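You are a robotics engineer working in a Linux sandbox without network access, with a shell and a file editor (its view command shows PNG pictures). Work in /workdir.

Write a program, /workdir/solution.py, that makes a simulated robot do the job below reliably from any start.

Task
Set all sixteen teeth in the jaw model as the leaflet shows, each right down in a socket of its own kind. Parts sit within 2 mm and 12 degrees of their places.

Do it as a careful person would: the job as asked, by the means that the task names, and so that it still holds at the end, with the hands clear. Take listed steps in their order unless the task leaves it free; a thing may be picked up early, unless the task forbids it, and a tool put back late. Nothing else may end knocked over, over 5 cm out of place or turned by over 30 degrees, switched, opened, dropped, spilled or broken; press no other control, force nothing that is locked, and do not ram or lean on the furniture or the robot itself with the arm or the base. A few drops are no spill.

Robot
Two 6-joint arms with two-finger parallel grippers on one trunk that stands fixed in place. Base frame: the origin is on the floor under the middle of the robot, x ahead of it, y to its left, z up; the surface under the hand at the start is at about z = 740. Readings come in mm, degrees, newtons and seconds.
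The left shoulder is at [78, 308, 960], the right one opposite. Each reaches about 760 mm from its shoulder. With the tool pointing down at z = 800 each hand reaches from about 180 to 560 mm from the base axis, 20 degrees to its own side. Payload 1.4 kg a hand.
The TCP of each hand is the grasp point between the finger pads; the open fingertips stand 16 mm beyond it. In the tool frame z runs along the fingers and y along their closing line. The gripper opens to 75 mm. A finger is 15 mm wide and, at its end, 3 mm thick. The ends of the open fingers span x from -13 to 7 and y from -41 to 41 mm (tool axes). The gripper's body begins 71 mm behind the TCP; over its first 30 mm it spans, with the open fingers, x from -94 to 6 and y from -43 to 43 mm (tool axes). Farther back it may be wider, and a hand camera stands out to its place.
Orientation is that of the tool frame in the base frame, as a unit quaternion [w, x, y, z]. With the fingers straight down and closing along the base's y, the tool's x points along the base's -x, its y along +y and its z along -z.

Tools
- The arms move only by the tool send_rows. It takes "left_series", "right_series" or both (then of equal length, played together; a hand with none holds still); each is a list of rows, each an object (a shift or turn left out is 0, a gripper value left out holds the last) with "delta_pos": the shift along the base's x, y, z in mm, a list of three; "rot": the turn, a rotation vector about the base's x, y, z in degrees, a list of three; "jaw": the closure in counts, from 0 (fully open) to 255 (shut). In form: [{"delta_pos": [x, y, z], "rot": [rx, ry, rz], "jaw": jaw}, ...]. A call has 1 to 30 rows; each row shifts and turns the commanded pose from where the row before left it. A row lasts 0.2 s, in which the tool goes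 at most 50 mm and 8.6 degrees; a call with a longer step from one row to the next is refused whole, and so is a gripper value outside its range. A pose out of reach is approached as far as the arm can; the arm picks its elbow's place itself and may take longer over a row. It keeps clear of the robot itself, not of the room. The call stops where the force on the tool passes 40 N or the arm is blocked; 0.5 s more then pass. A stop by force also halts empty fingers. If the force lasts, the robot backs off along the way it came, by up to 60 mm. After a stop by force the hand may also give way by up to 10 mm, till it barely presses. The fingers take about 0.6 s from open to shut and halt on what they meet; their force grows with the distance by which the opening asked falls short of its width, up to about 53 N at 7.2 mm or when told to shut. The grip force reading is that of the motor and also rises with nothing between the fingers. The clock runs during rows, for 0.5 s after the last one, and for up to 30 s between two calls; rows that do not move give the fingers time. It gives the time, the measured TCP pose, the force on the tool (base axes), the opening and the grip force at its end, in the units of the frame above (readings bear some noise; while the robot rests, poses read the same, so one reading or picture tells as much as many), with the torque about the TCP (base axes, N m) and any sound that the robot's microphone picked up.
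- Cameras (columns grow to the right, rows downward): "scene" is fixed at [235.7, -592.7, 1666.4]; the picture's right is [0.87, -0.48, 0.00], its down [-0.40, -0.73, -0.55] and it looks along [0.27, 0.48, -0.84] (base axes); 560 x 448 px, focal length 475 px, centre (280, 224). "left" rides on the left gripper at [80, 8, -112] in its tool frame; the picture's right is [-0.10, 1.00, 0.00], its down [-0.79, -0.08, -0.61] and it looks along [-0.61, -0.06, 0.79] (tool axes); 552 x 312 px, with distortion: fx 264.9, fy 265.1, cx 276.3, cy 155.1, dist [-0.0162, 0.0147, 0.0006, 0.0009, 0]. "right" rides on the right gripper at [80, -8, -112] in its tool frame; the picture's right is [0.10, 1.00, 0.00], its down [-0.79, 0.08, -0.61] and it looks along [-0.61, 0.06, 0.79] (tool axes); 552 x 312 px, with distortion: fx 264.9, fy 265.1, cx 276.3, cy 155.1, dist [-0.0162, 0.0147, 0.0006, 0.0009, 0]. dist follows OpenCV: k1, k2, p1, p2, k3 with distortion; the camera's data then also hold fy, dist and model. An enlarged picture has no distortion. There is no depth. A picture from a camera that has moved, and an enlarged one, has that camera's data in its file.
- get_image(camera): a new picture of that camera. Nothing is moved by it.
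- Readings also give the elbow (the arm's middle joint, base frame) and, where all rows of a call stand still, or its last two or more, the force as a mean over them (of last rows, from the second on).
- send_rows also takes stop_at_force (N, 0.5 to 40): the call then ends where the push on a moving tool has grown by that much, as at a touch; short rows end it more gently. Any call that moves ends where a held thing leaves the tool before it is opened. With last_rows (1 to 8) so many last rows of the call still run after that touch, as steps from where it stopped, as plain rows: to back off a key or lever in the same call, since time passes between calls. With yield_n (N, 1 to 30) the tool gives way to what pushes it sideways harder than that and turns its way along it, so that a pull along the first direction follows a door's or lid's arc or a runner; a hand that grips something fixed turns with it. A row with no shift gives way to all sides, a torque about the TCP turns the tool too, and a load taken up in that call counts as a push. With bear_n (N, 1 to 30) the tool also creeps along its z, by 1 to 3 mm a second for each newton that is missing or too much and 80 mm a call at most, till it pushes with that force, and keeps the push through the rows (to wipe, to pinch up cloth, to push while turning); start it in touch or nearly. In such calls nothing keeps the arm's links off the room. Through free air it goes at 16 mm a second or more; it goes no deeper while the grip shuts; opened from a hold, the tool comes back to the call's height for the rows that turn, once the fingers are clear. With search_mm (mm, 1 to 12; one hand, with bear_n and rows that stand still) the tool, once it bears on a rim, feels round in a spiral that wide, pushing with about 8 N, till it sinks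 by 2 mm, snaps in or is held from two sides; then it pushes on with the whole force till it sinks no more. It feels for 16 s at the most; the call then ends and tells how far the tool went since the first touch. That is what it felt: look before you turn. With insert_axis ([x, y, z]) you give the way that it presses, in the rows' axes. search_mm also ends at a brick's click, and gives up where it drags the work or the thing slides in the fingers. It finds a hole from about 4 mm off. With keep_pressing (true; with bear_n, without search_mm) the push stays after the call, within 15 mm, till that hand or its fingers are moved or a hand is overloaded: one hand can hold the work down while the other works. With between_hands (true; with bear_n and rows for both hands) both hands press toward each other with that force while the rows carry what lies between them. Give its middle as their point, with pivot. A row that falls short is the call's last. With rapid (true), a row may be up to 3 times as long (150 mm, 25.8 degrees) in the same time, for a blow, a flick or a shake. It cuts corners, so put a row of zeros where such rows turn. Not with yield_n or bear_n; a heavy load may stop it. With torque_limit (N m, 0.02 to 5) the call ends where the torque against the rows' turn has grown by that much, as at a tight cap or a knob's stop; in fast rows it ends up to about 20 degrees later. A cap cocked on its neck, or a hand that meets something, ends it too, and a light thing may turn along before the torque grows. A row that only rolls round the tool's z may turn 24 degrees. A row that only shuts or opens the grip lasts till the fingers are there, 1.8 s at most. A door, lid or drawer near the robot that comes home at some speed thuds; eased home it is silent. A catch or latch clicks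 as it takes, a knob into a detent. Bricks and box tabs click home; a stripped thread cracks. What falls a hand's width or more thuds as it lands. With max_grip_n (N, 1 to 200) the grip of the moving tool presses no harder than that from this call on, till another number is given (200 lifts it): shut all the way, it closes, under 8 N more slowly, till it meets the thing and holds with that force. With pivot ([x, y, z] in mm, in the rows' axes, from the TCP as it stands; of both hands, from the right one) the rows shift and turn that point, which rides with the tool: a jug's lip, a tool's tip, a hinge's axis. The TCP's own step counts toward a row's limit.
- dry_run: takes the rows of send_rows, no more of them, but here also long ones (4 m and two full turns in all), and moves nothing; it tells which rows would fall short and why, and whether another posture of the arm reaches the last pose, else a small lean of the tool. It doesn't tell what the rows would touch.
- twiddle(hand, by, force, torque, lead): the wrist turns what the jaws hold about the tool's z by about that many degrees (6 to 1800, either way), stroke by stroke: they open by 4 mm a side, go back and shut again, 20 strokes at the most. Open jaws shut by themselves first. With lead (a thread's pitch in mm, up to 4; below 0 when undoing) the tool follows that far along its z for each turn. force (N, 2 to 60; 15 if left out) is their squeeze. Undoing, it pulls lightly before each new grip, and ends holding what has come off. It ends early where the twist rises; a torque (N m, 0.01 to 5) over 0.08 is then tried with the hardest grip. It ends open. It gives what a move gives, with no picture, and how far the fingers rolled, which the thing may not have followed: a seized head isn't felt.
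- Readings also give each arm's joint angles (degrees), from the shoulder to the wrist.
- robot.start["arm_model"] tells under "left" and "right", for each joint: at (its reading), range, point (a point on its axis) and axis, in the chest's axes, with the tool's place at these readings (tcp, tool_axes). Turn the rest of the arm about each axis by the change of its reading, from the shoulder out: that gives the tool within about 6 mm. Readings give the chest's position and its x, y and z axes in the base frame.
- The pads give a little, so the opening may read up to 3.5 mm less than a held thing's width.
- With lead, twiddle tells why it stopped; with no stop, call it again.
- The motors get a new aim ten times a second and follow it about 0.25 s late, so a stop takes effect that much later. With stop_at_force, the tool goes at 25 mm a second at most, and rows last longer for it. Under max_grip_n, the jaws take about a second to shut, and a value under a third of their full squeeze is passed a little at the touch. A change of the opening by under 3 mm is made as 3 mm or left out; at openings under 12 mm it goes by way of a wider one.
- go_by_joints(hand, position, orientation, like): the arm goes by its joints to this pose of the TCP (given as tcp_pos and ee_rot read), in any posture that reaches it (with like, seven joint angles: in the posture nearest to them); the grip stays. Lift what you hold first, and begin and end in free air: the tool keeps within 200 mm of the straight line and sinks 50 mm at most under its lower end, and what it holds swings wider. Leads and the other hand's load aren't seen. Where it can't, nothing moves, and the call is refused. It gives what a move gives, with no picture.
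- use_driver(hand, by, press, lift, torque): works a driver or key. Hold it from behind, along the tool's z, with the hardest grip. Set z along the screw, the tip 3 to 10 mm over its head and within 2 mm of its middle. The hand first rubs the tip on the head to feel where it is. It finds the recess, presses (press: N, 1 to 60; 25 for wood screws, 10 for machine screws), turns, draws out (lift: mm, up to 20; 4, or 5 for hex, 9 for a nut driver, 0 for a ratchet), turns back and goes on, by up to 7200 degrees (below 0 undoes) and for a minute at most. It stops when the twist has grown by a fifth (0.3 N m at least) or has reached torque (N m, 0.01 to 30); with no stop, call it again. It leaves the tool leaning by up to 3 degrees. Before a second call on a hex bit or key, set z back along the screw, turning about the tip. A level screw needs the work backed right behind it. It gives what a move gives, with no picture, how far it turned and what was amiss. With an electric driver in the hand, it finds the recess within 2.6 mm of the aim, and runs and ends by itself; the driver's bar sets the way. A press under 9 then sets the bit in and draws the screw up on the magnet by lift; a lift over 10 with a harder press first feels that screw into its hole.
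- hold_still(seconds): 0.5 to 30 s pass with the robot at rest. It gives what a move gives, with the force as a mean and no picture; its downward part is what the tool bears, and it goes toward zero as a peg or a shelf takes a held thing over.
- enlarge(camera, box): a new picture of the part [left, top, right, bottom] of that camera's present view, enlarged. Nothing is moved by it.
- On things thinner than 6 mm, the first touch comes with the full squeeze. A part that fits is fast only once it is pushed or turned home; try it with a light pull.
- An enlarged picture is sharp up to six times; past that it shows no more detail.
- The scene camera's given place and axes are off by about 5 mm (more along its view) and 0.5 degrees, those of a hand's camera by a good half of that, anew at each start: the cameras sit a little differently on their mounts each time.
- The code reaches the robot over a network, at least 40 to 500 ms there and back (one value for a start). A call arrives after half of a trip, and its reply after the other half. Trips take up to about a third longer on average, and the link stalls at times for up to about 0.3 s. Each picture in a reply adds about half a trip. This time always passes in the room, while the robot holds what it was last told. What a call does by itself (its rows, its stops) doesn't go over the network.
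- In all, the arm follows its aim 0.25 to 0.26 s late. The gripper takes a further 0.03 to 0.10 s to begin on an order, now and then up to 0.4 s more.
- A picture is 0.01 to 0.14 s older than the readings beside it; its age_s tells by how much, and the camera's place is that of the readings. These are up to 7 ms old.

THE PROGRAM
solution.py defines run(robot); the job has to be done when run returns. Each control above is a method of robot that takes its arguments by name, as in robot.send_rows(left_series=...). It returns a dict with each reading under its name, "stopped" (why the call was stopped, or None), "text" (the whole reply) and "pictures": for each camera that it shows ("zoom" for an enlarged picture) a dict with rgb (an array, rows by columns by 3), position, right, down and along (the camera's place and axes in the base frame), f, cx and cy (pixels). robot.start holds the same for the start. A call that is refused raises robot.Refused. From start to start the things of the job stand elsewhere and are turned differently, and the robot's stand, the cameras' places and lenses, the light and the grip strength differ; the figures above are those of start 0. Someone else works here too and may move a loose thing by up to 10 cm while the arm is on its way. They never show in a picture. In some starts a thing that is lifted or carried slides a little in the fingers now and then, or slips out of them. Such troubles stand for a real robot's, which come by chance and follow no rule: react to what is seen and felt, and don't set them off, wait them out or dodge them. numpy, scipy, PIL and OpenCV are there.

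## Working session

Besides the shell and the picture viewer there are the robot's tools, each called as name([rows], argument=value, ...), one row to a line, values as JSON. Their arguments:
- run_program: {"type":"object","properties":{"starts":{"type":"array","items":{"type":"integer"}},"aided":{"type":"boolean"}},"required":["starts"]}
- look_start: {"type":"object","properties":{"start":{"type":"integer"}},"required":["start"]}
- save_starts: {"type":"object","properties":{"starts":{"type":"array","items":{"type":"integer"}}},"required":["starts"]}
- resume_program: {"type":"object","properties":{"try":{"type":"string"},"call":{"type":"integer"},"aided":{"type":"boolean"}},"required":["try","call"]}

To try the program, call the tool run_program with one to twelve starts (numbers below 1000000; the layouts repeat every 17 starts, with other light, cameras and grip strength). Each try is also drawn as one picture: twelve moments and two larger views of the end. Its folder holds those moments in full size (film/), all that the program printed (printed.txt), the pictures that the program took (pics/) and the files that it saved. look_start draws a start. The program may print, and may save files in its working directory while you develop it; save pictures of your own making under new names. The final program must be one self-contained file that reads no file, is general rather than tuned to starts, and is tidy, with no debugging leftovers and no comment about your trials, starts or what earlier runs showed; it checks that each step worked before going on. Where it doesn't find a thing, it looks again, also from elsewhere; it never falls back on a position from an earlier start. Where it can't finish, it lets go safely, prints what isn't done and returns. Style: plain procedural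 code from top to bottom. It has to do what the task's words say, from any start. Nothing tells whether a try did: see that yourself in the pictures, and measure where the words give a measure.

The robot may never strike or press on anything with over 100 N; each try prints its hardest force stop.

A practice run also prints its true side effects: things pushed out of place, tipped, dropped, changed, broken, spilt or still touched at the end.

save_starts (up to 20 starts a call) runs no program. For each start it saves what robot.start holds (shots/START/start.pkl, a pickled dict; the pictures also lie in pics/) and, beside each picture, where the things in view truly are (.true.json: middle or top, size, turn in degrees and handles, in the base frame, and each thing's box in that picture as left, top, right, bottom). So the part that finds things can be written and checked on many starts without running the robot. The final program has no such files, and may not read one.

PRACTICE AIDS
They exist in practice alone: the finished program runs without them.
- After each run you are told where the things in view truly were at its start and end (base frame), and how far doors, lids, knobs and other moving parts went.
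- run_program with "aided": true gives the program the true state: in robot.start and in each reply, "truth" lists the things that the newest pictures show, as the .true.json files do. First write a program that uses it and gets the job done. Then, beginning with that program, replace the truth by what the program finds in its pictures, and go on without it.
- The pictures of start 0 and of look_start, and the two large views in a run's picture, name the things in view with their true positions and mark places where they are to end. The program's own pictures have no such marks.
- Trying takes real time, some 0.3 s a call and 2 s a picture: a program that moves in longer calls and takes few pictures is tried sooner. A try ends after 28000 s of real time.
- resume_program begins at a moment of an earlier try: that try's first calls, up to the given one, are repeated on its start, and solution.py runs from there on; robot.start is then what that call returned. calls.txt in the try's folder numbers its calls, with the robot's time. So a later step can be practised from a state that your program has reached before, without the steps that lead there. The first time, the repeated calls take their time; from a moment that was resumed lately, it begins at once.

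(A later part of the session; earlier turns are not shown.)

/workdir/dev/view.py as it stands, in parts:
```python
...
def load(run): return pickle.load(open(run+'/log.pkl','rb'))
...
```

```bash
cd /workdir && cat src/c_plan.py src/d_move.py
```

```text
# ---------------------------------------------------------------- room to move

def hand_points(hand, gap):
    """Points on the underside of fingers, gripper and camera, each with the clearance it needs."""
    points = []
    for z in np.linspace(16, -52, 18):
        back, thick = (np.interp(-z, -FINGER[:, 0], FINGER[:, k]) for k in (1, 2))
        points += [(x, side * (gap / 2 + y), z, 1.5) for x in np.linspace(back, 7, 4) for y in (0, thick / 2, thick) for side in (1, -1)]
    for y in np.linspace(-1, 1, 9):
        points += [(x, y * (gap / 2 + 33), -55, 4) for x in np.linspace(-94, 8, 8)]
        points += [(x, y * half, z, 4) for x in (-94, 8) for half, z in ((gap / 2 + 33, -68), (45, -88))]
    camera = np.array([83, 8 * SIDE[hand], -112])
    for way in itertools.product((-1, 0, 1), repeat=3):
        if any(way):
            points.append((*(camera + 16 * np.array(way) / np.linalg.norm(way)), 5))
    points += [(x, x * camera[1] / 83, -110, 4) for x in (10, 30, 50)]
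    return np.array(points)


def height_map(but=None):
    """The height of whatever stands on the table, in cells of 1 mm from x = 0, y = -900."""
    blocks = []

    def block(frame, x0, x1, y0, y1, top):
        blocks.append((top, carry(frame, [(x0, y0, 0), (x1, y0, 0), (x1, y1, 0), (x0, y1, 0)])))

    jaw = thing('jaw')
    block(jaw, -40, 220, -132, 132, TABLE_Z + 13)
    for distance, height in ((250, 60), (270, 160), (305, 280)):   # the leaflet leans back behind the jaw
        block(jaw, distance, 600, -900, 900, TABLE_Z + height)
    for side in (1, -1):
        block(jaw, 186, 236, side * 88, side * 128, GUM_Z + 30)
        block(jaw, 145, 600, side * 485, side * 900, TABLE_Z + 280)   # the bench beyond the work counts as taken
    for tray in TRAYS:
        block(thing(tray), -TRAY_HALF[0] - 2, TRAY_HALF[0] + 2, -TRAY_HALF[1] - 2, TRAY_HALF[1] + 2, TRAY_Z)
    for hole in W.holes:
        frame = seat(hole)
        if hole.body == 'jaw':
            block(frame, -24, 24, -23, 23, GUM_Z)
        if hole.full and hole is not but:
            for (_, a0, b0), (z, a1, b1) in zip(CROWN[hole.kind], CROWN[hole.kind][1:]):
                blocks.append((frame[2, 3] + z, carry(frame, rings([(0, max(a0, a1) + 1, max(b0, b1) + 1)]))))
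    heights = np.full((1100, 1800), TABLE_Z, np.float32)
    for top, corners in sorted(blocks, key=lambda item: item[0]):
        cv2.fillPoly(heights, [np.round(corners[:, 1::-1] + [900, 0]).astype(np.int32)], float(top))
    return heights


def clearance(heights, frames, points):
    """For each tool pose, the least height by which the points clear things, beyond what they need."""
    at = points[:, :3] @ frames[:, :3, :3].transpose(0, 2, 1) + frames[:, None, :3, 3]
    below = heights[np.clip(at[..., 0] + 0.5, 0, 1099).astype(int), np.clip(at[..., 1] + 900.5, 0, 1799).astype(int)]
    return (at[..., 2] - points[:, 3] - below).min(1)


def reach_cost(hand, frames, least=3):
    """Zero well within the arm's range, rising toward its limits, infinite beyond them."""
    q, spare = read_joints(hand, frames)
    room = np.min([spare - least, 85 - abs(q[..., 3]), 78 - abs(q[..., 4] - 90), 114 - abs(q[..., 5]),
                   80 - abs(q[..., 0]), 135 - q[..., 2]], 0)
    return np.where(room > 0, 1.5 * np.exp(-np.maximum(room, 0) / 4), np.inf)


def pose_cost(hand, frames, rise, heights, gap):
    """The cost of working at each tool pose, coming down to it from rise above."""
    cost = reach_cost(hand, frames) + reach_cost(hand, raised(frames, rise), 2) / 2
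    fine = np.isfinite(cost)
    if fine.any():
        points = hand_points(hand, gap)
        tips, rest = (clearance(heights, frames[fine], points[which]) for which in (points[:, 2] > -5, points[:, 2] <= -5))
        cost[fine] += np.where(np.minimum(tips, rest) > 0, np.exp(-np.maximum(rest, 0) / 4), np.inf)
    return cost


# ---------------------------------------------------------------- choosing grips

HALF_TURN = flat(0, 0, 0, 180)
PAD = np.array([0.5, 0, 11])   # the spot between the pads that takes the crown
# A grip: across the tooth (0) or along the row (1), pitch, roll.
GRIPS = np.array(list(itertools.product((0, 1), range(-15, 67, 3), (0, -5, 5, -10, 10, -15, 15))))
GRIP_HEIGHT = {WISDOM: (9, 10), MOLAR: (10, 11), PREMOLAR: (11, 12), CANINE: (10.5, 16), INCISOR: (9, 21.5)}
GRIP_COST = 1.5 * GRIPS[:, 0] + ((GRIPS[:, 1] - 15) / 40) ** 2 + 0.3 * abs(GRIPS[:, 2])
# A way to let go: height over the seat, lean, twist.
RELEASES = sorted(((0.12 * lift + 0.4 * lean + 0.15 * abs(twist), lift, lean, twist)
                   for lift in (4, 9, 13, 17) for lean in (0, 7) for twist in (0, -8, 8)))


def width(kind, axis):
    return 2 * max(section[2 - axis] for section in CROWN[kind])


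def grip_poses(kind):
    """The tool's pose in the tooth's frame for every grip."""
    frames = []
    for axis, pitch, roll in GRIPS:
        rotation = pointing(90 * axis, pitch, roll)
        corners = np.array([(x, y * (width(kind, axis) / 2 + 8), 16) for x in (-6, 7) for y in (1, -1)])
        height = max(GRIP_HEIGHT[kind][axis], 2.5 - ((corners - PAD) @ rotation[2]).min())
        frames.append(pose([0, 0, height] - rotation @ PAD, rotation))
    return np.array(frames)


def pick_costs(hand, hole, grips):
    """For every grip on the tooth in this hole: its cost and the tooth's frame to use (it has two like sides)."""
    heights, costs = height_map(hole), np.zeros((2, len(grips)))
    for k, flip in enumerate((np.eye(4), HALF_TURN)):
        for axis in (0, 1):
            own = GRIPS[:, 0] == axis
            costs[k, own] = pose_cost(hand, seat(hole) @ flip @ grips[own], 38, heights, width(hole.kind, axis) + 10)
    return costs.min(0), np.array([np.eye(4), HALF_TURN])[costs.argmin(0)]


def place_costs(hand, hole, grips, gap, heights):
    """For every grip: the cost of the best way to let go into this hole, and the tooth's pose in the hole's frame."""
    best, frames = np.full(len(grips), np.inf), np.tile(np.eye(4), (len(grips), 1, 1))
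    across = abs(grips[:, 1, 1]) > abs(grips[:, 0, 1])
    for (base, lift, lean, twist), flip, axis in itertools.product(RELEASES, (0, 180), (0, 1)):
        todo = np.nonzero((best > base) & (across != axis))[0]
        if len(todo):
            tooth = flat(0, 0, 0, flip + twist) @ nudge([0, 0, 0, lean * axis, -lean * (1 - axis), 0]) @ pose((0, 0, lift))
            cost = base + pose_cost(hand, seat(hole) @ tooth @ grips[todo], 34 - lift, heights, gap[todo].max() + 6)
            better = cost < best[todo]
            best[todo[better]], frames[todo[better]] = cost[better], tooth
    return best, frames


def plan(kind):
    """The next tooth of this kind to move, such that the others still find a socket each."""
    sources = [hole for hole in W.holes if hole.kind == kind and hole.full and hole.body != 'jaw']
    sockets = [hole for hole in W.holes if hole.kind == kind and not hole.full and hole.body == 'jaw']
    grips, heights = grip_poses(kind), height_map()
    gap = np.array([width(kind, axis) for axis in GRIPS[:, 0]])
    table, moves = np.full((len(sources), len(sockets)), 999.0), {}
    for hand in SIDE:
        picks = [pick_costs(hand, hole, grips) for hole in sources]
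        some = np.nonzero(np.isfinite([cost for cost, _ in picks]).any(0))[0]
        for j, socket in enumerate(sockets):
            placing = place_costs(hand, socket, grips[some], gap[some], heights)[0]
            for i, (picking, flips) in enumerate(picks):
                total = picking[some] + placing + GRIP_COST[some]
                if len(some) and total.min() < table[i, j]:
                    k = some[total.argmin()]
                    table[i, j] = total.min()
                    moves[i, j] = SimpleNamespace(hand=hand, source=sources[i], target=socket, grip=flips[k] @ grips[k],
                                                  width=gap[k], cost=total.min(), style=GRIPS[k])
    pairs = [pair for pair in zip(*linear_sum_assignment(table)) if pair in moves]
    return min((moves[pair] for pair in pairs), key=lambda move: move.cost - 10 * move.target.frame[0, 3], default=None)


# ---------------------------------------------------------------- moving

class Trouble(Exception):
    """A step has not worked."""


def note(reply):
    for hand in SIDE:
        w, *rest = reply[hand + '_ee_rot']
        W.read[hand] = pose(reply[hand + '_tcp_pos'], Rotation.from_quat([*rest, w]).as_matrix())
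        q = joints(hand, W.read[hand])[0]
        W.play[hand] = np.clip(W.play[hand] + (q - W.q.get(hand, q)) / 2, -PLAY, PLAY)
        W.q[hand] = q
        W.gap[hand] = reply[hand + '_finger_gap']
    return reply


def tool(hand):
    """Where the tool truly is."""
    return true_tool(hand, W.q[hand] - W.play[hand], W.x)


def apart(a, b):
    """How far apart two poses are; a millimetre of height counts as 0.4 and a degree as 0.7."""
    return np.hypot(np.linalg.norm((a - b)[:3, 3] * [1, 1, 0.4]), 0.7 * np.linalg.norm(turn_of(a[:3, :3] @ b[:3, :3].T)))


def follow(hand, frames, pace=40, **options):
    """Command these poses one after the other. False if the arm was stopped."""
    rows = []
    for frame in frames:
        shift, spin = frame[:3, 3] - W.command[hand][:3, 3], turn_of(frame[:3, :3] @ W.command[hand][:3, :3].T)
        count = int(max(np.linalg.norm(shift) / pace, np.linalg.norm(spin) / 7)) + 1
        rows += [{'delta_pos': (shift / count).tolist(), 'rot': (spin / count).tolist()}] * count
        W.command[hand] = frame
    for first in range(0, len(rows), 30):
        reply = note(W.robot.send_rows(**{hand + '_series': rows[first:first + 30]}, **options))
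        if reply['stopped']:
            W.command[hand] = W.read[hand]
            return False
    return True


def steer(hand, *goals, pace=12):
    """Move the tool straight to each goal, with a lead for what the soft joints have lately lagged."""
    W.lag[hand] += 0.55 * (np.clip(joints(hand, W.command[hand])[0] - W.q[hand], -2, 2) - W.lag[hand])
    return follow(hand, [forward(hand, read_joints(hand, within_reach(hand, goal))[0] + W.lag[hand]) for goal in goals], pace)


def settle(hand, goal, within=1.0, tries=4):
    """Steer to the goal until the soft joints have truly got there."""
    for _ in range(tries):
        if apart(tool(hand), goal) < within:
            break
        if not steer(hand, goal):
            raise Trouble('the hand met something')


def within_reach(hand, goal):
    """The goal, drawn back toward the shoulder as far as the arm needs."""
    for _ in range(5):
        missing = 2 - read_joints(hand, goal)[1]
        way = np.array([60, SIDE[hand] * 300]) - goal[:2, 3]
        goal = pose((*(max(missing, 0) * way / np.linalg.norm(way)), 0)) @ goal
    return goal


def route(hand, start, end):
    """A way through joint space from start to end, lifted at the shoulder as far as needed to clear everything."""
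    heights, points = height_map(), hand_points(hand, max(W.gap[hand], 40))
    if W.held and W.held.hand == hand:
        points = np.vstack([points, np.pad(carry(held_pose(), root_points(W.held.kind)), ((0, 0), (0, 1)))])
    heights = cv2.dilate(heights, np.ones((13, 13)))
    options = []
    for lift in (0, 4, 8, 12, 17, 23, 30):
        corners = [start, end]
        corners[1:1] = [q + [0, -lift, 0, np.clip(84 - q[3], 0, lift), 0, 0] for q in corners]
        legs = [np.linspace(a, b, int(np.max(abs(b - a) / [3, 3, 3, 5, 5, 5])) + 2)[1:] for a, b in zip(corners, corners[1:])]
        room = clearance(heights, np.array([true_tool(hand, q, W.x) for q in np.linspace(corners[1], corners[2], 40)]), points).min()
        options.append((room, np.vstack(legs if lift else legs[1:2])))
        if room > 15:
            break
    return max(options, key=lambda option: option[0])[1]


def travel(hand, goal=None, q=None):
    """Swing through free air to a pose of the tool, or to these joint readings."""
    if hand != W.active:
        other, W.active = W.active, hand
        if other:
            park(other)
    end = read_joints(hand, within_reach(hand, goal))[0] if q is None else q
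    way, W.lag[hand] = route(hand, joints(hand, W.command[hand])[0], end), np.zeros(6)
    if not follow(hand, [forward(hand, q) for q in way]):
        raise Trouble('the arm was stopped on its way')


def park(hand):
    end = joints(hand, pose((170, SIDE[hand] * 500, 1010), pointing(SIDE[hand] * 60, 0)))[0]
    follow(hand, [forward(hand, q) for q in route(hand, joints(hand, W.command[hand])[0], end)])


def set_gap(hand, gap):
    note(W.robot.send_rows(**{hand + '_series': [{'jaw': int(round(255 * (1 - min(gap, 75) / 75)))}]}))


def held_pose():
    """The held tooth in the tool's frame."""
    return W.tooth @ nudge(W.x[SLOT['tooth']])


# ---------------------------------------------------------------- looking

WIDE, CLOSE = (0, 0, 552, 312), (104, 0, 448, 195)


def take(camera, box=None):
    if box is None:
        return develop(camera, W.robot.get_image(camera=camera)['pictures'][camera], 0)
    return develop(camera, W.robot.enlarge(camera=camera, box=list(box))['pictures']['zoom'], W.gap.get(camera, 0))


def view_pose(hand, point, distance, pitch=0, swing=0):
    """A tool pose whose camera has the point just above the fingertips in its picture."""
    radial = np.degrees(np.arctan2(point[1] - SIDE[hand] * 300, point[0] - 60))
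    frames, costs = [], []
    for yaw, lean, further in itertools.product((0, -20, 20), range(-15, 60, 5), (0, -40, 40)):
        rotation = pointing(radial + swing + yaw, lean)
        camera = point - (distance + further) * rotation @ [-0.39, 0, 0.92]
        frames.append(pose(camera - rotation @ W.mount[hand][:3, 3], rotation))
        costs.append(abs(yaw) / 10 + abs(lean - pitch) / 5 + abs(further) / 20)
    frames = np.array(frames)
    costs = costs + reach_cost(hand, frames, 10) + 999 * (clearance(height_map(), frames, hand_points(hand, 75)) < 40)
    return frames[costs.argmin()] if costs.min() < 999 else None


def look_at(hand, point, distance, pitch=0, swing=0):
    goal = view_pose(hand, np.asarray(point, float), distance, pitch, swing)
    if goal is None:
        raise Trouble('no view of the place')
    travel(hand, goal)
    return take(hand, WIDE)


def scene_parts(shot, body, but=None):
    """All that a shot may show of a body, with the fingers and what they hold."""
    parts = body_parts(body, but) + hand_parts(shot)
    if W.held and W.held.hand == shot.camera:
        parts += [part('held', p.points, None) for p in tooth_parts('held', W.held.kind)]
    return parts
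```

```bash
cd /workdir && cat src/e_job.py dev/hooks.py dev/off.py dev/ov.py dev/replay.py dev/t6.py
```

```text
# ---------------------------------------------------------------- finding the things

def begin(robot):
    start = robot.start
    vars(W).clear()
    W.robot, W.read, W.gap, W.q, W.last_q, W.random = robot, {}, {}, {}, {}, np.random.default_rng(0)
    W.play, W.lag = ({hand: np.zeros(6) for hand in SIDE} for _ in range(2))
    note(start)
    W.command, W.active, W.held, W.tooth = dict(W.read), None, None, np.eye(4)
    W.gains = {camera: grey_gains(picture['rgb']) for camera, picture in start['pictures'].items()}
    W.mount = {hand: inverse(W.read[hand]) @ picture_pose(start['pictures'][hand]) for hand in SIDE}
    W.x, W.cov = np.zeros(_ends[-1]), np.diag(np.square(np.concatenate(list(SPREAD.values()))))
    W.holes = [SimpleNamespace(body='jaw', kind=kind, frame=flat(x, side * y, 0, side * yaw), full=False)
               for side in (1, -1) for kind, x, y, yaw in SOCKETS]
    W.holes += [SimpleNamespace(body=tray, kind=WISDOM, frame=flat(x, y, 0, 0), full=True) for tray in TRAYS for x, y in TRAY_HOLES]
    W.x[SLOT['jaw']] = 520, 0, GUM_Z, 0
    for tray in TRAYS:
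        W.x[SLOT[tray]] = 520, 0, TRAY_Z, 0


def measure_camera(hand):
    """Find where the hand's camera sits, from the fingertips in its picture."""
    shot = take(hand, (138, 50, 414, 206))
    result = fit(shot, hand_parts(shot, 'finger'), None, (12, 9, 6, 4, 3, 2, 1.5))
    if result.share > 0.75:
        accept(result)
    return result.share > 0.75


def name_teeth(shot, tray):
    """How well each kind of crown matches each hole of a tray."""
    scores = []
    for hole in W.holes:
        if hole.body == tray:
            row = []
            for kind in ORDER:
                lines = outlines(shot, [hole_part(hole, kind, True)] + hand_parts(shot), W.x)
                offsets = np.concatenate([find_edges(shot, line, 3) / line.scale for line in lines] + [[np.nan] * 5])
                row.append(np.nan_to_num(np.exp(-offsets ** 2 / 2)).mean())
            scores.append(row)
    return np.array(scores)


def survey():
    for hand in SIDE:
        park(hand)
    shot = take('scene')
    x = likeliest(shot, W.x, 'jaw', 330, np.arange(-45, 46, 3))
    believe('jaw', x[SLOT['jaw']], SPREAD['jaw'])
    keep_off = [(carry(thing('jaw'), (90, 0, 0)), 190)]
    for tray in TRAYS:
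        x = likeliest(shot, W.x, tray, 600, np.arange(-180, 0, 4), keep_off)
        believe(tray, x[SLOT[tray]], SPREAD[tray])
        keep_off.append((x[SLOT[tray]], 130))
    scores = {}
    for hand, tray in zip(SIDE, sorted(TRAYS, key=lambda tray: -thing(tray)[1, 3])):
        middle = carry(thing('jaw'), (70, 0, 0))
        for k, (distance, pitch) in enumerate(((380, 0), (300, 35))):
            shot = look_at(hand, middle, distance, pitch)
            if k == 0:
                measure_camera(hand)
            accept(lock_on(shot, 'jaw', scene_parts(shot, 'jaw')))
        shot = look_at(hand, thing(tray)[:3, 3], 330)
        measure_camera(hand)
        accept(lock_on(shot, tray, [rim_part(tray)] + hand_parts(shot), 0.75))
        scores[tray] = name_teeth(shot, tray)
        for hole, row in zip([hole for hole in W.holes if hole.body == tray], scores[tray]):
            hole.kind = ORDER[row.argmax()]
        accept(fit(shot, scene_parts(shot, tray)))


# ---------------------------------------------------------------- picking and placing

def track(hand, body, box):
    shot = take(hand, box)
    result = best_fit(shot, scene_parts(shot, body), 0.65)
    if result.share < 0.5:
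        raise Trouble('lost sight of the ' + body)
    accept(result)
    return shot


def see_held(shot):
    believe('tooth', 0, [1, 0.7, 1, 2, 2, 1])
    result = fit(shot, tooth_parts('held', W.held.kind) + hand_parts(shot))
    accept(result)


def staging(hand, goal, hole):
    """The goal, drawn back until the hole is well within the hand camera's picture."""
    back = goal[:3, :3] @ [1, 0, -1] * [1, 1, 0]
    for distance in range(0, 160, 10):
        frame = pose(distance * back / np.linalg.norm(back)) @ goal
        _, down, ahead = carry(inverse(frame @ W.mount[hand]), seat(hole)[:3, 3])
        if down > -0.3 * ahead:
            break
    return frame


def pick(move):
    hand, hole = move.hand, move.source

    def goal(height):
        return raised(seat(hole) @ move.grip, height)

    set_gap(hand, move.width + 10)
    travel(hand, staging(hand, goal(55), hole))
    track(hand, hole.body, WIDE)
    steer(hand, goal(44), goal(26))
    track(hand, hole.body, CLOSE)
    settle(hand, goal(24), 1.5)
    steer(hand, goal(1))
    settle(hand, goal(0))
    note(W.robot.send_rows(**{hand + '_series': [{'jaw': 255}]}, max_grip_n=25))
    if abs(W.gap[hand] - move.width + 1) > 3:
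        raise Trouble('the fingers did not close on the tooth')
    W.tooth = inverse(tool(hand)) @ seat(hole)
    W.tooth[1, 3] -= carry(W.tooth, (0, 0, 10))[1]
    W.held, hole.full = SimpleNamespace(hand=hand, kind=hole.kind), False
    steer(hand, raised(tool(hand), 44), pace=8)
    see_held(take(hand, CLOSE))


def place(hand, hole):
    cost, release = place_costs(hand, hole, inverse(held_pose())[None], np.array([W.gap[hand]]), height_map())
    if np.isinf(cost[0]):
        raise Trouble('the socket is out of reach')
    release = release[0]
    lift = np.linalg.norm(release[:3, 3])

    def goal(height):
        return seat(hole) @ release @ pose((0, 0, height - lift)) @ inverse(held_pose())

    travel(hand, staging(hand, goal(80), hole))
    if W.gap[hand] < 10:
        W.held = None
        raise Trouble('lost the tooth')
    track(hand, hole.body, WIDE)
    steer(hand, goal(68), goal(40))
    for attempt in range(3):
        see_held(track(hand, hole.body, CLOSE))
        settle(hand, goal(34))
        steer(hand, goal(33), goal(lift), pace=6)
        if tool(hand)[2, 3] - goal(lift)[2, 3] < 6:
            break
        steer(hand, goal(40))
    settle(hand, goal(lift), 2, 1)
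    set_gap(hand, W.gap[hand] + 7)
    W.held, hole.full = None, True
    steer(hand, raised(tool(hand), 42), pace=8)
    track(hand, hole.body, CLOSE)


def run(robot):
    begin(robot)
    survey()
    for kind in ORDER:
        while any(hole.kind == kind and hole.body != 'jaw' and hole.full for hole in W.holes):
            move = plan(kind)
            pick(move)
            place(move.hand, move.target)
    park(W.active)


# ======== development hooks
import pickle, copy, sys, traceback, time
np.set_printoptions(suppress=True, linewidth=170, precision=2)
_LOG = []; _MOV = []; _F = open('trace.txt', 'w'); _T = {'t': 0, 'n': 0}
def _say(*a): print(*a, file=_F, flush=True)
def _hname(h): return f"{h.body}#{[id(o) for o in W.holes].index(id(h))}:{h.kind[:3]}"
def _state(): return copy.deepcopy({k: v for k, v in vars(W).items() if k not in ('robot', 'random')})
_develop = develop
def develop(camera, picture, gap):
    shot = _develop(camera, picture, gap)
    shot.index = len(_LOG)
    _LOG.append(dict(picture={k: v for k, v in picture.items()}, cam=camera, gap=gap, rgb=picture['rgb'], state=_state(), tag=sys._getframe(2).f_code.co_name, fits=[], truth=_T.get('truth'), call=_T.get('calls')))
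    return shot
_accept = accept
def accept(r):
    if _LOG:
        _LOG[r.shot.index]['fits'].append([(l.part.look, l.uv) for l in r.lines])
    d = ''
    for b in sorted({l.part.body for l in r.lines}):
        p = np.concatenate([l.points for l in r.lines if l.part.body == b]).mean(0)
        a0, a1 = in_camera(r.shot, b, W.x), in_camera(r.shot, b, r.x)
        d += f" {b} moved {carry(inverse(a0) @ a1, p) - p}"
        if b in ('held', 'tooth'): d += f" x {r.x[SLOT['tooth']]}"
    _say(f"   pic {r.shot.index} {sys._getframe(1).f_code.co_name} share {r.share:.2f}/{r.count} att {getattr(r, 'attempt', '')}{d}")
    _accept(r)
_fit = fit
def fit(shot, *a, **k):
    r = _fit(shot, *a, **k); r.shot = shot; return r
_note = note
def note(reply):
    _T['t'] = reply['time']; _T['n'] += 1; _T['r'] = reply
    if reply.get('stopped'): _say('   STOP', reply['stopped'], reply['text'][:300].replace('\n', ' '))
    elif 'text' in reply and any(w in reply['text'] for w in ('short', 'sound', 'heard', 'thud', 'click')): _say('   TEXT', [l for l in reply['text'].split('\n') if any(w in l for w in ('short', 'sound', 'heard', 'thud', 'click'))])
    _note(reply)
    if hasattr(W, 'command'): _MOV.append((reply['time'], {h: (W.command[h].copy(), W.read[h].copy(), reply[h + '_joint angles'], reply[h + '_wrist_force']) for h in SIDE}, W.active))
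    return reply
_steer = steer
def steer(hand, *goals, **k):
    goal = goals[-1]; before = goal[:3, 3] - tool(hand)[:3, 3]
    ok = _steer(hand, *goals, **k); t = tool(hand)
    _say(f"      steer {before} -> {goal[:3, 3] - t[:3, 3]} rot {turn_of(goal[:3, :3] @ t[:3, :3].T)} F {_T['r'][hand + '_wrist_force']} gap {W.gap[hand]} t {_T['t']}")
    return ok
class _Robot:
    def __init__(s, r): s.r = r; s.start = r.start; s.Refused = r.Refused
    def __getattr__(s, n):
        def f(**k):
            rep = getattr(s.r, n)(**k); _T['calls'] = _T.get('calls', 0) + 1; _T['truth'] = rep.get('truth'); return rep
        return f
_pick = pick
def pick(move):
    _say(f"PICK call {_T['calls']} t {_T['t']} {move.hand} {_hname(move.source)} -> {_hname(move.target)} {move.style} cost {move.cost:.1f} seat {seat(move.source)[:3, 3]} -> {seat(move.target)[:3, 3]}")
    return _pick(move)
_place_costs = place_costs
def place_costs(hand, hole, grips, *a):
    c, f = _place_costs(hand, hole, grips, *a)
    if len(grips) == 1: _say(f"  PLACE cost {c} at {f[0][:3, 3]} rot {turn_of(f[0][:3, :3])} gap {W.gap[hand]}")
    return c, f
_run = run
def run(robot):
    try: (experiment if 'experiment' in globals() else _run)(_Robot(robot))
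    except BaseException: print(traceback.format_exc()[-200:]); _say(traceback.format_exc())
    finally:
        _say('END', _T['t'], {k: W.x[v].round(1).tolist() for k, v in SLOT.items()})
        _say('SEATS', [(h.kind[:3], seat(h)[:3, 3].round(1).tolist(), round(turn_of(seat(h)[:3, :3])[2])) for h in W.holes if h.body == 'jaw'])
        pickle.dump(_LOG, open('log.pkl', 'wb')); pickle.dump(_MOV, open('mov.pkl', 'wb'))
import sys,pickle,time,copy; sys.path.insert(0,'/workdir/dev')
from view import load,sheet
for f in ('a_model','b_see','c_plan','d_move','e_job'): exec(open(f'/workdir/src/{f}.py').read())
np.set_printoptions(suppress=True,linewidth=170,precision=2)
LAYS=pickle.load(open('/workdir/dev/layouts.pkl','rb'))
FULLK={'mol':MOLAR,'inc':INCISOR,'pre':PREMOLAR,'wis':WISDOM,'can':CANINE}
LAY={'left':['mol','inc','pre','wis','can','mol','inc','pre'],'right':['pre','mol','inc','can','wis','inc','pre','mol']}
def setup(s):
    st=pickle.load(open(f'/workdir/shots/{s}/start.pkl','rb'))
    begin(SimpleNamespace(start=st))
    for b,h in zip(TRAYS,SIDE):
        for o,k in zip([o for o in W.holes if o.body==b],LAY[h]): o.kind=FULLK[k]
        x,y,a=LAYS[s][h]; W.x[SLOT[b]]=(x,y,TRAY_Z,a)
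    x,y,a=LAYS[s]['jaw']; W.x[SLOT['jaw']]=(x,y,GUM_Z,a)
    return st
def shotof(p): return develop(p['cam'],p,p['state'].get(p['cam']+'_finger_gap',0))
def restore(e):
    vars(W).update(copy.deepcopy(e['state'])); W.random=np.random.default_rng(0); c=W.cov.copy()
    sh=develop(e['cam'],e['picture'],e['gap']); W.cov=c; return sh
def overlay(shot,lines,k=2):
    im=cv2.resize(np.clip(shot.rgb,0,255).astype(np.uint8),None,fx=k,fy=k,interpolation=cv2.INTER_CUBIC)
    for l in lines:
        o=find_edges(shot,l,2.5)
        for u,e in zip(l.uv,o): cv2.circle(im,(int(u[0]*k),int(u[1]*k)),1,(0,255,0) if abs(e)<max(.7*l.scale,.7) else (255,0,0) if np.isfinite(e) else (255,255,0),-1 )
    return im
import sys,cv2,numpy as np; sys.path.insert(0,'/workdir/dev')
from view import *
import glob
run=glob.glob('/workdir/runs/'+sys.argv[1]+'*')[0]; L=load(run); idx=[i%len(L) for i in eval(sys.argv[2]) if i<len(L)]; ims=[]
k=float(sys.argv[4]) if len(sys.argv)>4 else 1
for i in idx:
    im=cv2.resize(L[i]['rgb'],None,fx=k,fy=k,interpolation=cv2.INTER_CUBIC if k>1 else cv2.INTER_AREA)
    for f in L[i]['fits']:
        for look,uv in f:
            for u in uv[::2]: cv2.circle(im,(int(u[0]*k),int(u[1]*k)),0 if k<1.3 else 1,(0,255,0) if look!='root' else (0,0,255),-1)
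    ims.append(im[:int(360*k)] if L[i]['cam']!='scene' else cv2.resize(im,None,fx=.7,fy=.7))
sheet(ims,'/workdir/pics/m.png',int(sys.argv[3]) if len(sys.argv)>3 else 3,1,[f"{i} {L[i]['cam']} {L[i]['tag']}" for i in idx])
exec(open('/workdir/dev/off.py').read())
def replay(run,verbose=True,upto=999,cb=None):
    L=load(run); s=int(run.split('start')[1])%17; st=pickle.load(open(f'/workdir/shots/{s}/start.pkl','rb')); begin(SimpleNamespace(start=st))
    frames=[h.frame for h in W.holes]; out=[]
    for i,e in enumerate(L[:upto]):
        S=e['state']
        if e['cam']=='scene': continue
        if i==1:
            W.mount,W.gains=S['mount'],S['gains']
            for b in ('jaw',)+TRAYS: believe(b,[*S['x'][SLOT[b]][:2],GUM_Z if b=='jaw' else TRAY_Z,S['x'][SLOT[b]][3]],SPREAD[b])
        W.holes=copy.deepcopy(S['holes'])
        for h,f in zip(W.holes,frames): h.frame=f
        W.held,W.gap,W.read=S['held'],S['gap'],S['read']
        if e['tag']=='pick': W.tooth=S['tooth']; believe('tooth',0,[1.2,1.2,1.2,4,4,4]); continue
        if 'play' in S: W.play,W.q=S['play'],S['q']
        sh=develop(e['cam'],e['picture'],e['gap'])
        if e['tag']=='measure_camera': r=fit(sh,hand_parts(sh,'finger'),None,(12,9,6,4,3,2,1.5)); b='tool'
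        else:
            def near(b):
                p=carry(in_camera(sh,b,W.x),(70,0,0) if b=='jaw' else (0,0,0)); return np.linalg.norm(p)*(2-p[2]/np.linalg.norm(p))
            if e['tag']=='look_at':
                b=min(('jaw',)+TRAYS,key=near); r=lock_on(sh,b,scene_parts(sh,b) if b=='jaw' else [rim_part(b)]+hand_parts(sh),.8)
            else:
                p=W.read[e['cam']][:3,3]; b=min(W.holes,key=lambda h:np.linalg.norm((seat(h)[:3,3]-p)[:2])).body
                if W.held: b='jaw'
                r=best_fit(sh,scene_parts(sh,b),.65,8)
        if not r.lines: continue
        p=np.concatenate([l.points for l in r.lines]).mean(0)
        a0,a1=in_camera(sh,b,W.x),in_camera(sh,b,r.x); d=carry(inverse(a0)@a1,p)-p
        if verbose: print(i,e['cam'],e['tag'],b,f'{r.share:.2f}/{r.count}',d,turn_of((inverse(a0)@a1)[:3,:3]))
        if r.share>.5: accept(r)
        out.append((i,e['cam'],b,r.share,d))
        if cb: cb(i,e,sh,b,r)
    return out
if __name__=='__main__':
    replay('/workdir/runs/'+sys.argv[1],upto=int(sys.argv[2]))
    print({k:(W.x[v].round(1).tolist()) for k,v in SLOT.items()})
exec(open('/workdir/dev/off.py').read())
for s in eval(sys.argv[1]):
    setup(s); txt=''; t0=time.time()
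    for b in ('jaw',)+TRAYS: W.x[SLOT[b][0]]+=float(sys.argv[2])
    for h in SIDE:
        txt+=' '+str([view_pose(h,carry(thing('jaw'),(70,0,0)),d,p) is not None for d,p in ((380,0),(300,35))]+[view_pose(h,thing(TRAYS[h=='right'])[:3,3],330) is not None]).replace('True','').replace(', ','')
    for kind in ORDER:
        while any(h.kind==kind and h.body=='jaw' and not h.full for h in W.holes):
            m=plan(kind)
            if m is None: txt+=f' {kind[:3]}:NONE'; break
            m.source.full=False; m.target.full=True
            if m.cost>3.3: txt+=f" {kind[:3]}:{m.hand[0]}{m.style.tolist()}c{m.cost:.1f}".replace(', ',',')
    print(s,txt,round(time.time()-t0),flush=True)
```

```bash
cd /workdir && ls runs && ls runs/010_start1 && cat dev/view.py && head -50 runs/010_start1/trace.txt; python3 -c "
import pickle;L=pickle.load(open('dev/layouts.pkl','rb'))
for s in range(17): print(s,{k:[round(float(x)) for x in v] for k,v in L[s].items()})"
```

```text
002_start1
003_start0
004_start0
005_start0
006_start0
007_start0
008_start0
008_start16
008_start2
008_start7
009_start1
010_start0
010_start1
011_start0
011_start2
011_start3
011_start4
011_start5
011_start6
011_start7
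011_start8
calls.txt
film
film.png
kin.pkl
log.pkl
mov.pkl
pics
printed.txt
solution.py
trace.txt
import pickle,sys,numpy as np
from PIL import Image, ImageDraw
def load(run): return pickle.load(open(run+'/log.pkl','rb'))
def sheet(ims,out,cols=3,scale=1,labels=None):
    w=max(i.shape[1] for i in ims);h=max(i.shape[0] for i in ims)
    rows=(len(ims)+cols-1)//cols
    W=Image.new('RGB',(w*cols,h*rows)); D=ImageDraw.Draw(W)
    for j,im in enumerate(ims):
        W.paste(Image.fromarray(np.ascontiguousarray(im).astype(np.uint8)),((j%cols)*w,(j//cols)*h))
        if labels: D.text(((j%cols)*w+3,(j//cols)*h+3),str(labels[j]),fill=(255,255,0))
    if scale!=1: W=W.resize((int(W.width*scale),int(W.height*scale)),Image.LANCZOS)
    W.save(out)
if __name__=='__main__':
    L=load(sys.argv[1]); idx=eval(sys.argv[2]) if len(sys.argv)>2 else range(len(L))
    idx=[i for i in idx if i<len(L)]
    sheet([L[i]['rgb'] for i in idx],'/workdir/pics/m.png',int(sys.argv[3]) if len(sys.argv)>3 else 3,float(sys.argv[4]) if len(sys.argv)>4 else 1,[f"{i} {L[i].get('tag','')}" for i in idx])
   pic 2 measure_camera share 0.97/70 att  tool moved [ 2.48 -2.4  -1.98]
   pic 1 survey share 0.99/389 att 0 jaw moved [-9.11 -0.08 -2.6 ]
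   pic 3 survey share 0.99/447 att 0 jaw moved [ 0.69 -0.46  1.97]
   pic 5 measure_camera share 0.93/70 att  tool moved [-0.03 -0.02  0.07]
   pic 4 survey share 0.96/250 att 0 tray 1 moved [ 1.22 -4.47 -3.87]
   pic 4 survey share 0.84/552 att  tray 1 moved [ 0.09 -0.02  0.12]
   pic 7 measure_camera share 0.99/68 att  tool moved [0.11 1.47 0.87]
   pic 6 survey share 0.97/388 att 0 jaw moved [-7.79 -2.62  0.13]
   pic 8 survey share 0.98/450 att 0 jaw moved [-1.43  0.52  2.17]
   pic 10 measure_camera share 1.00/68 att  tool moved [ 0.01 -0.   -0.02]
   pic 9 survey share 1.00/297 att 0 tray 2 moved [ 6.28 -6.56 -3.27]
   pic 9 survey share 0.86/595 att  tray 2 moved [-0.17  0.02  0.04]
PICK call 12 t 39.2 right tray 2#28:wis -> jaw#15:wis [ 0 42  0] cost 1.0 seat [ 502.92 -237.36  775.25] -> [ 652.13 -114.02  795.5 ]
   pic 11 track share 0.84/640 att 0 tray 2 moved [-0.5   2.07  1.58]
      steer [ -4.54  69.57 -13.89] -> [0.02 1.4  3.87] rot [-0.09 -0.52 -0.14] F [0.9, -0.1, -0.3] gap 36.8 t 48.1
      steer [  0.02   1.4  -12.13] -> [ 0.39  0.13 -1.86] rot [-0.17  0.3  -0.25] F [1.1, -0.8, -0.3] gap 36.8 t 49.0
      steer [ 0.39  0.13 -1.86] -> [-0.33  0.25  0.03] rot [-0.09  0.21  0.23] F [4.4, -1.5, 0.0] gap 36.8 t 49.8
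   pic 12 track share 0.86/188 att 0 tray 2 moved [-1.7   2.29  0.06]
      steer [ 1.43  2.24 -1.67] -> [ 0.53 -0.69 -1.75] rot [-0.09 -0.27  0.04] F [-6.9, 0.2, -0.4] gap 36.8 t 50.8
      steer [ 0.53 -0.69 -1.75] -> [-1.27 -0.08 -1.28] rot [-0.    0.14  0.11] F [0.6, 1.4, 0.6] gap 36.8 t 51.6
      steer [-1.27 -0.08 -1.28] -> [1.32 1.44 2.34] rot [-0.09 -0.17  0.25] F [-4.7, 1.7, 0.8] gap 36.8 t 52.3
      steer [1.32 1.44 2.34] -> [ 0.11 -1.9   0.34] rot [ 0.33 -0.06 -0.23] F [0.7, 0.1, 0.4] gap 36.8 t 53.1
      steer [  0.11  -1.9  -23.66] -> [-0.44 -0.2  -3.35] rot [ 0.06  0.34 -0.16] F [0.0, 0.6, 1.2] gap 36.8 t 54.1
      steer [-0.44 -0.2  -3.35] -> [-0.45 -2.    0.98] rot [-0.16  0.1  -0.25] F [3.4, -0.8, -0.6] gap 36.8 t 55.0
      steer [-0.45 -2.    0.98] -> [0.27 1.02 1.19] rot [-0.17 -0.14 -0.08] F [-0.4, -0.3, -0.2] gap 36.8 t 55.8
      steer [0.27 1.02 1.19] -> [0.54 0.54 2.77] rot [ 0.11 -0.07  0.46] F [1.8, -0.5, 1.9] gap 36.8 t 56.6
      steer [ 0.  0. 42.] -> [ 0.91 -0.35  4.97] rot [ 0.02 -0.57  0.13] F [1.0, 0.1, -2.3] gap 25.6 t 59.9
   pic 13 see_held share 0.68/98 att  held moved [ 0.57 -0.02 -0.72] x [ 0.54 -0.04 -0.82 -1.37 -2.66  0.67]
  PLACE cost [0.49] at [0. 0. 4.] rot [  0.  -0. 180.] gap 25.6
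   pic 14 track share 1.00/341 att 0 jaw moved [-0.81 -4.65  2.62]
      steer [124.47 -42.01 -11.84] -> [ 0.82 -1.99  0.08] rot [-0.06  0.1   0.08] F [-4.2, -1.2, -0.3] gap 25.6 t 70.9
      steer [  0.82  -1.99 -23.92] -> [-0.57 -0.39 -1.53] rot [-0.05  0.21  0.07] F [-0.3, 0.7, 0.8] gap 25.6 t 72.1
      steer [-0.57 -0.39 -9.53] -> [ 0.54 -0.1   0.88] rot [-0.06  0.1   0.08] F [-5.2, -1.7, 0.5] gap 25.6 t 72.9
      steer [ 0.54 -0.1   0.88] -> [ 0.54 -0.11  0.58] rot [-0.06  0.1   0.08] F [-1.7, -0.1, -1.1] gap 25.6 t 73.7
      steer [ 0.54 -0.11  0.58] -> [-0.95 -0.51  0.07] rot [-0.13  0.33  0.02] F [4.3, 2.0, -0.3] gap 25.6 t 74.5
      steer [-0.95 -0.51  0.07] -> [-0.75  0.8   0.49] rot [ 0.08 -0.07  0.26] F [0.1, 0.1, -0.3] gap 25.6 t 75.3
   pic 15 track share 0.99/77 att 0 jaw moved [-0.69 -2.46  1.16]
   pic 15 see_held share 0.61/98 att  held moved [0.73 0.03 0.11] x [ 1.24  0.03 -0.66 -1.36 -2.24 -0.12]
      steer [-0.78 -1.7   1.58] -> [1.37 1.05 5.69] rot [ 0.31 -0.71 -0.16] F [3.9, 1.6, -0.3] gap 25.6 t 76.2
      steer [1.37 1.05 5.69] -> [ 0.07 -1.21 -0.41] rot [ 0.15 -0.32 -0.26] F [5.9, 2.6, -1.3] gap 25.6 t 77.0
      steer [ 0.07 -1.21 -0.41] -> [0.17 1.01 0.74] rot [ 0.16  0.05 -0.15] F [-0.5, -0.5, 0.4] gap 25.6 t 77.8
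      steer [0.17 1.01 0.74] -> [-0.33 -1.24 -3.73] rot [-0.07  0.12  0.13] F [-7.9, -3.8, -0.2] gap 25.6 t 78.7
   pic 16 track share 1.00/75 att 0 jaw moved [-0.92  1.42 -0.  ]
   pic 16 see_held share 0.60/98 att  held moved [0.41 0.02 0.09] x [ 1.62  0.07 -0.55 -1.42 -1.74 -0.44]
      steer [-0.53  0.07 -3.79] -> [ 0.86 -0.09  0.23] rot [-0.29  0.07 -0.  ] F [-9.2, -3.5, 0.4] gap 25.6 t 79.6
      steer [ 0.86 -0.09  0.23] -> [-2.04  1.7  -2.09] rot [-0.07  0.4   0.19] F [-9.3, -3.1, -0.7] gap 25.6 t 80.4
      steer [-2.04  1.7  -2.09] -> [0.05 0.71 0.65] rot [ 0.03 -0.24  0.02] F [-3.9, -1.9, -1.7] gap 25.6 t 81.2
      steer [0.05 0.71 0.65] -> [0.05 0.61 0.45] rot [ 0.03 -0.24  0.02] F [-2.1, -0.5, -0.9] gap 25.6 t 82.0
   pic 17 track share 1.00/76 att 0 jaw moved [-0.48  0.38  0.83]
   pic 17 see_held share 0.70/98 att  held moved [0.36 0.01 0.07] x [ 1.96  0.09 -0.48 -1.48 -1.7  -0.56]
0 {'jaw': [509, -57, -8], 'left': [600, 234, -91], 'right': [420, -358, -74]}
1 {'jaw': [494, -4, -4], 'left': [472, 292, -121], 'right': [477, -328, -84]}
2 {'jaw': [538, 23, 5], 'left': [541, 329, -79], 'right': [501, -275, -79]}
3 {'jaw': [470, -125, -14], 'left': [585, 161, -72], 'right': [384, -390, -116]}
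4 {'jaw': [494, -53, -5], 'left': [509, 222, -92], 'right': [528, -374, -85]}
5 {'jaw': [494, 64, 3], 'left': [564, 366, -63], 'right': [524, -274, -81]}
6 {'jaw': [504, 69, 5], 'left': [454, 354, -113], 'right': [518, -226, -90]}
7 {'jaw': [486, 113, 14], 'left': [467, 448, -41], 'right': [470, -176, -88]}
8 {'jaw': [495, -63, -9], 'left': [484, 245, -102], 'right': [361, -324, -101]}
9 {'jaw': [495, 87, 9], 'left': [551, 394, -97], 'right': [470, -200, -109]}
10 {'jaw': [516, -59, -5], 'left': [560, 265, -85], 'right': [511, -335, -122]}
11 {'jaw': [488, 107, 12], 'left': [407, 412, -42], 'right': [477, -176, -66]}
12 {'jaw': [500, -5, 1], 'left': [545, 259, -94], 'right': [469, -284, -105]}
13 {'jaw': [498, 120, 13], 'left': [489, 438, -88], 'right': [533, -182, -96]}
14 {'jaw': [490, -81, -12], 'left': [584, 192, -83], 'right': [475, -381, -124]}
15 {'jaw': [510, 18, -3], 'left': [533, 294, -103], 'right': [575, -304, -103]}
16 {'jaw': [512, -61, -6], 'left': [519, 245, -127], 'right': [426, -358, -120]}
```

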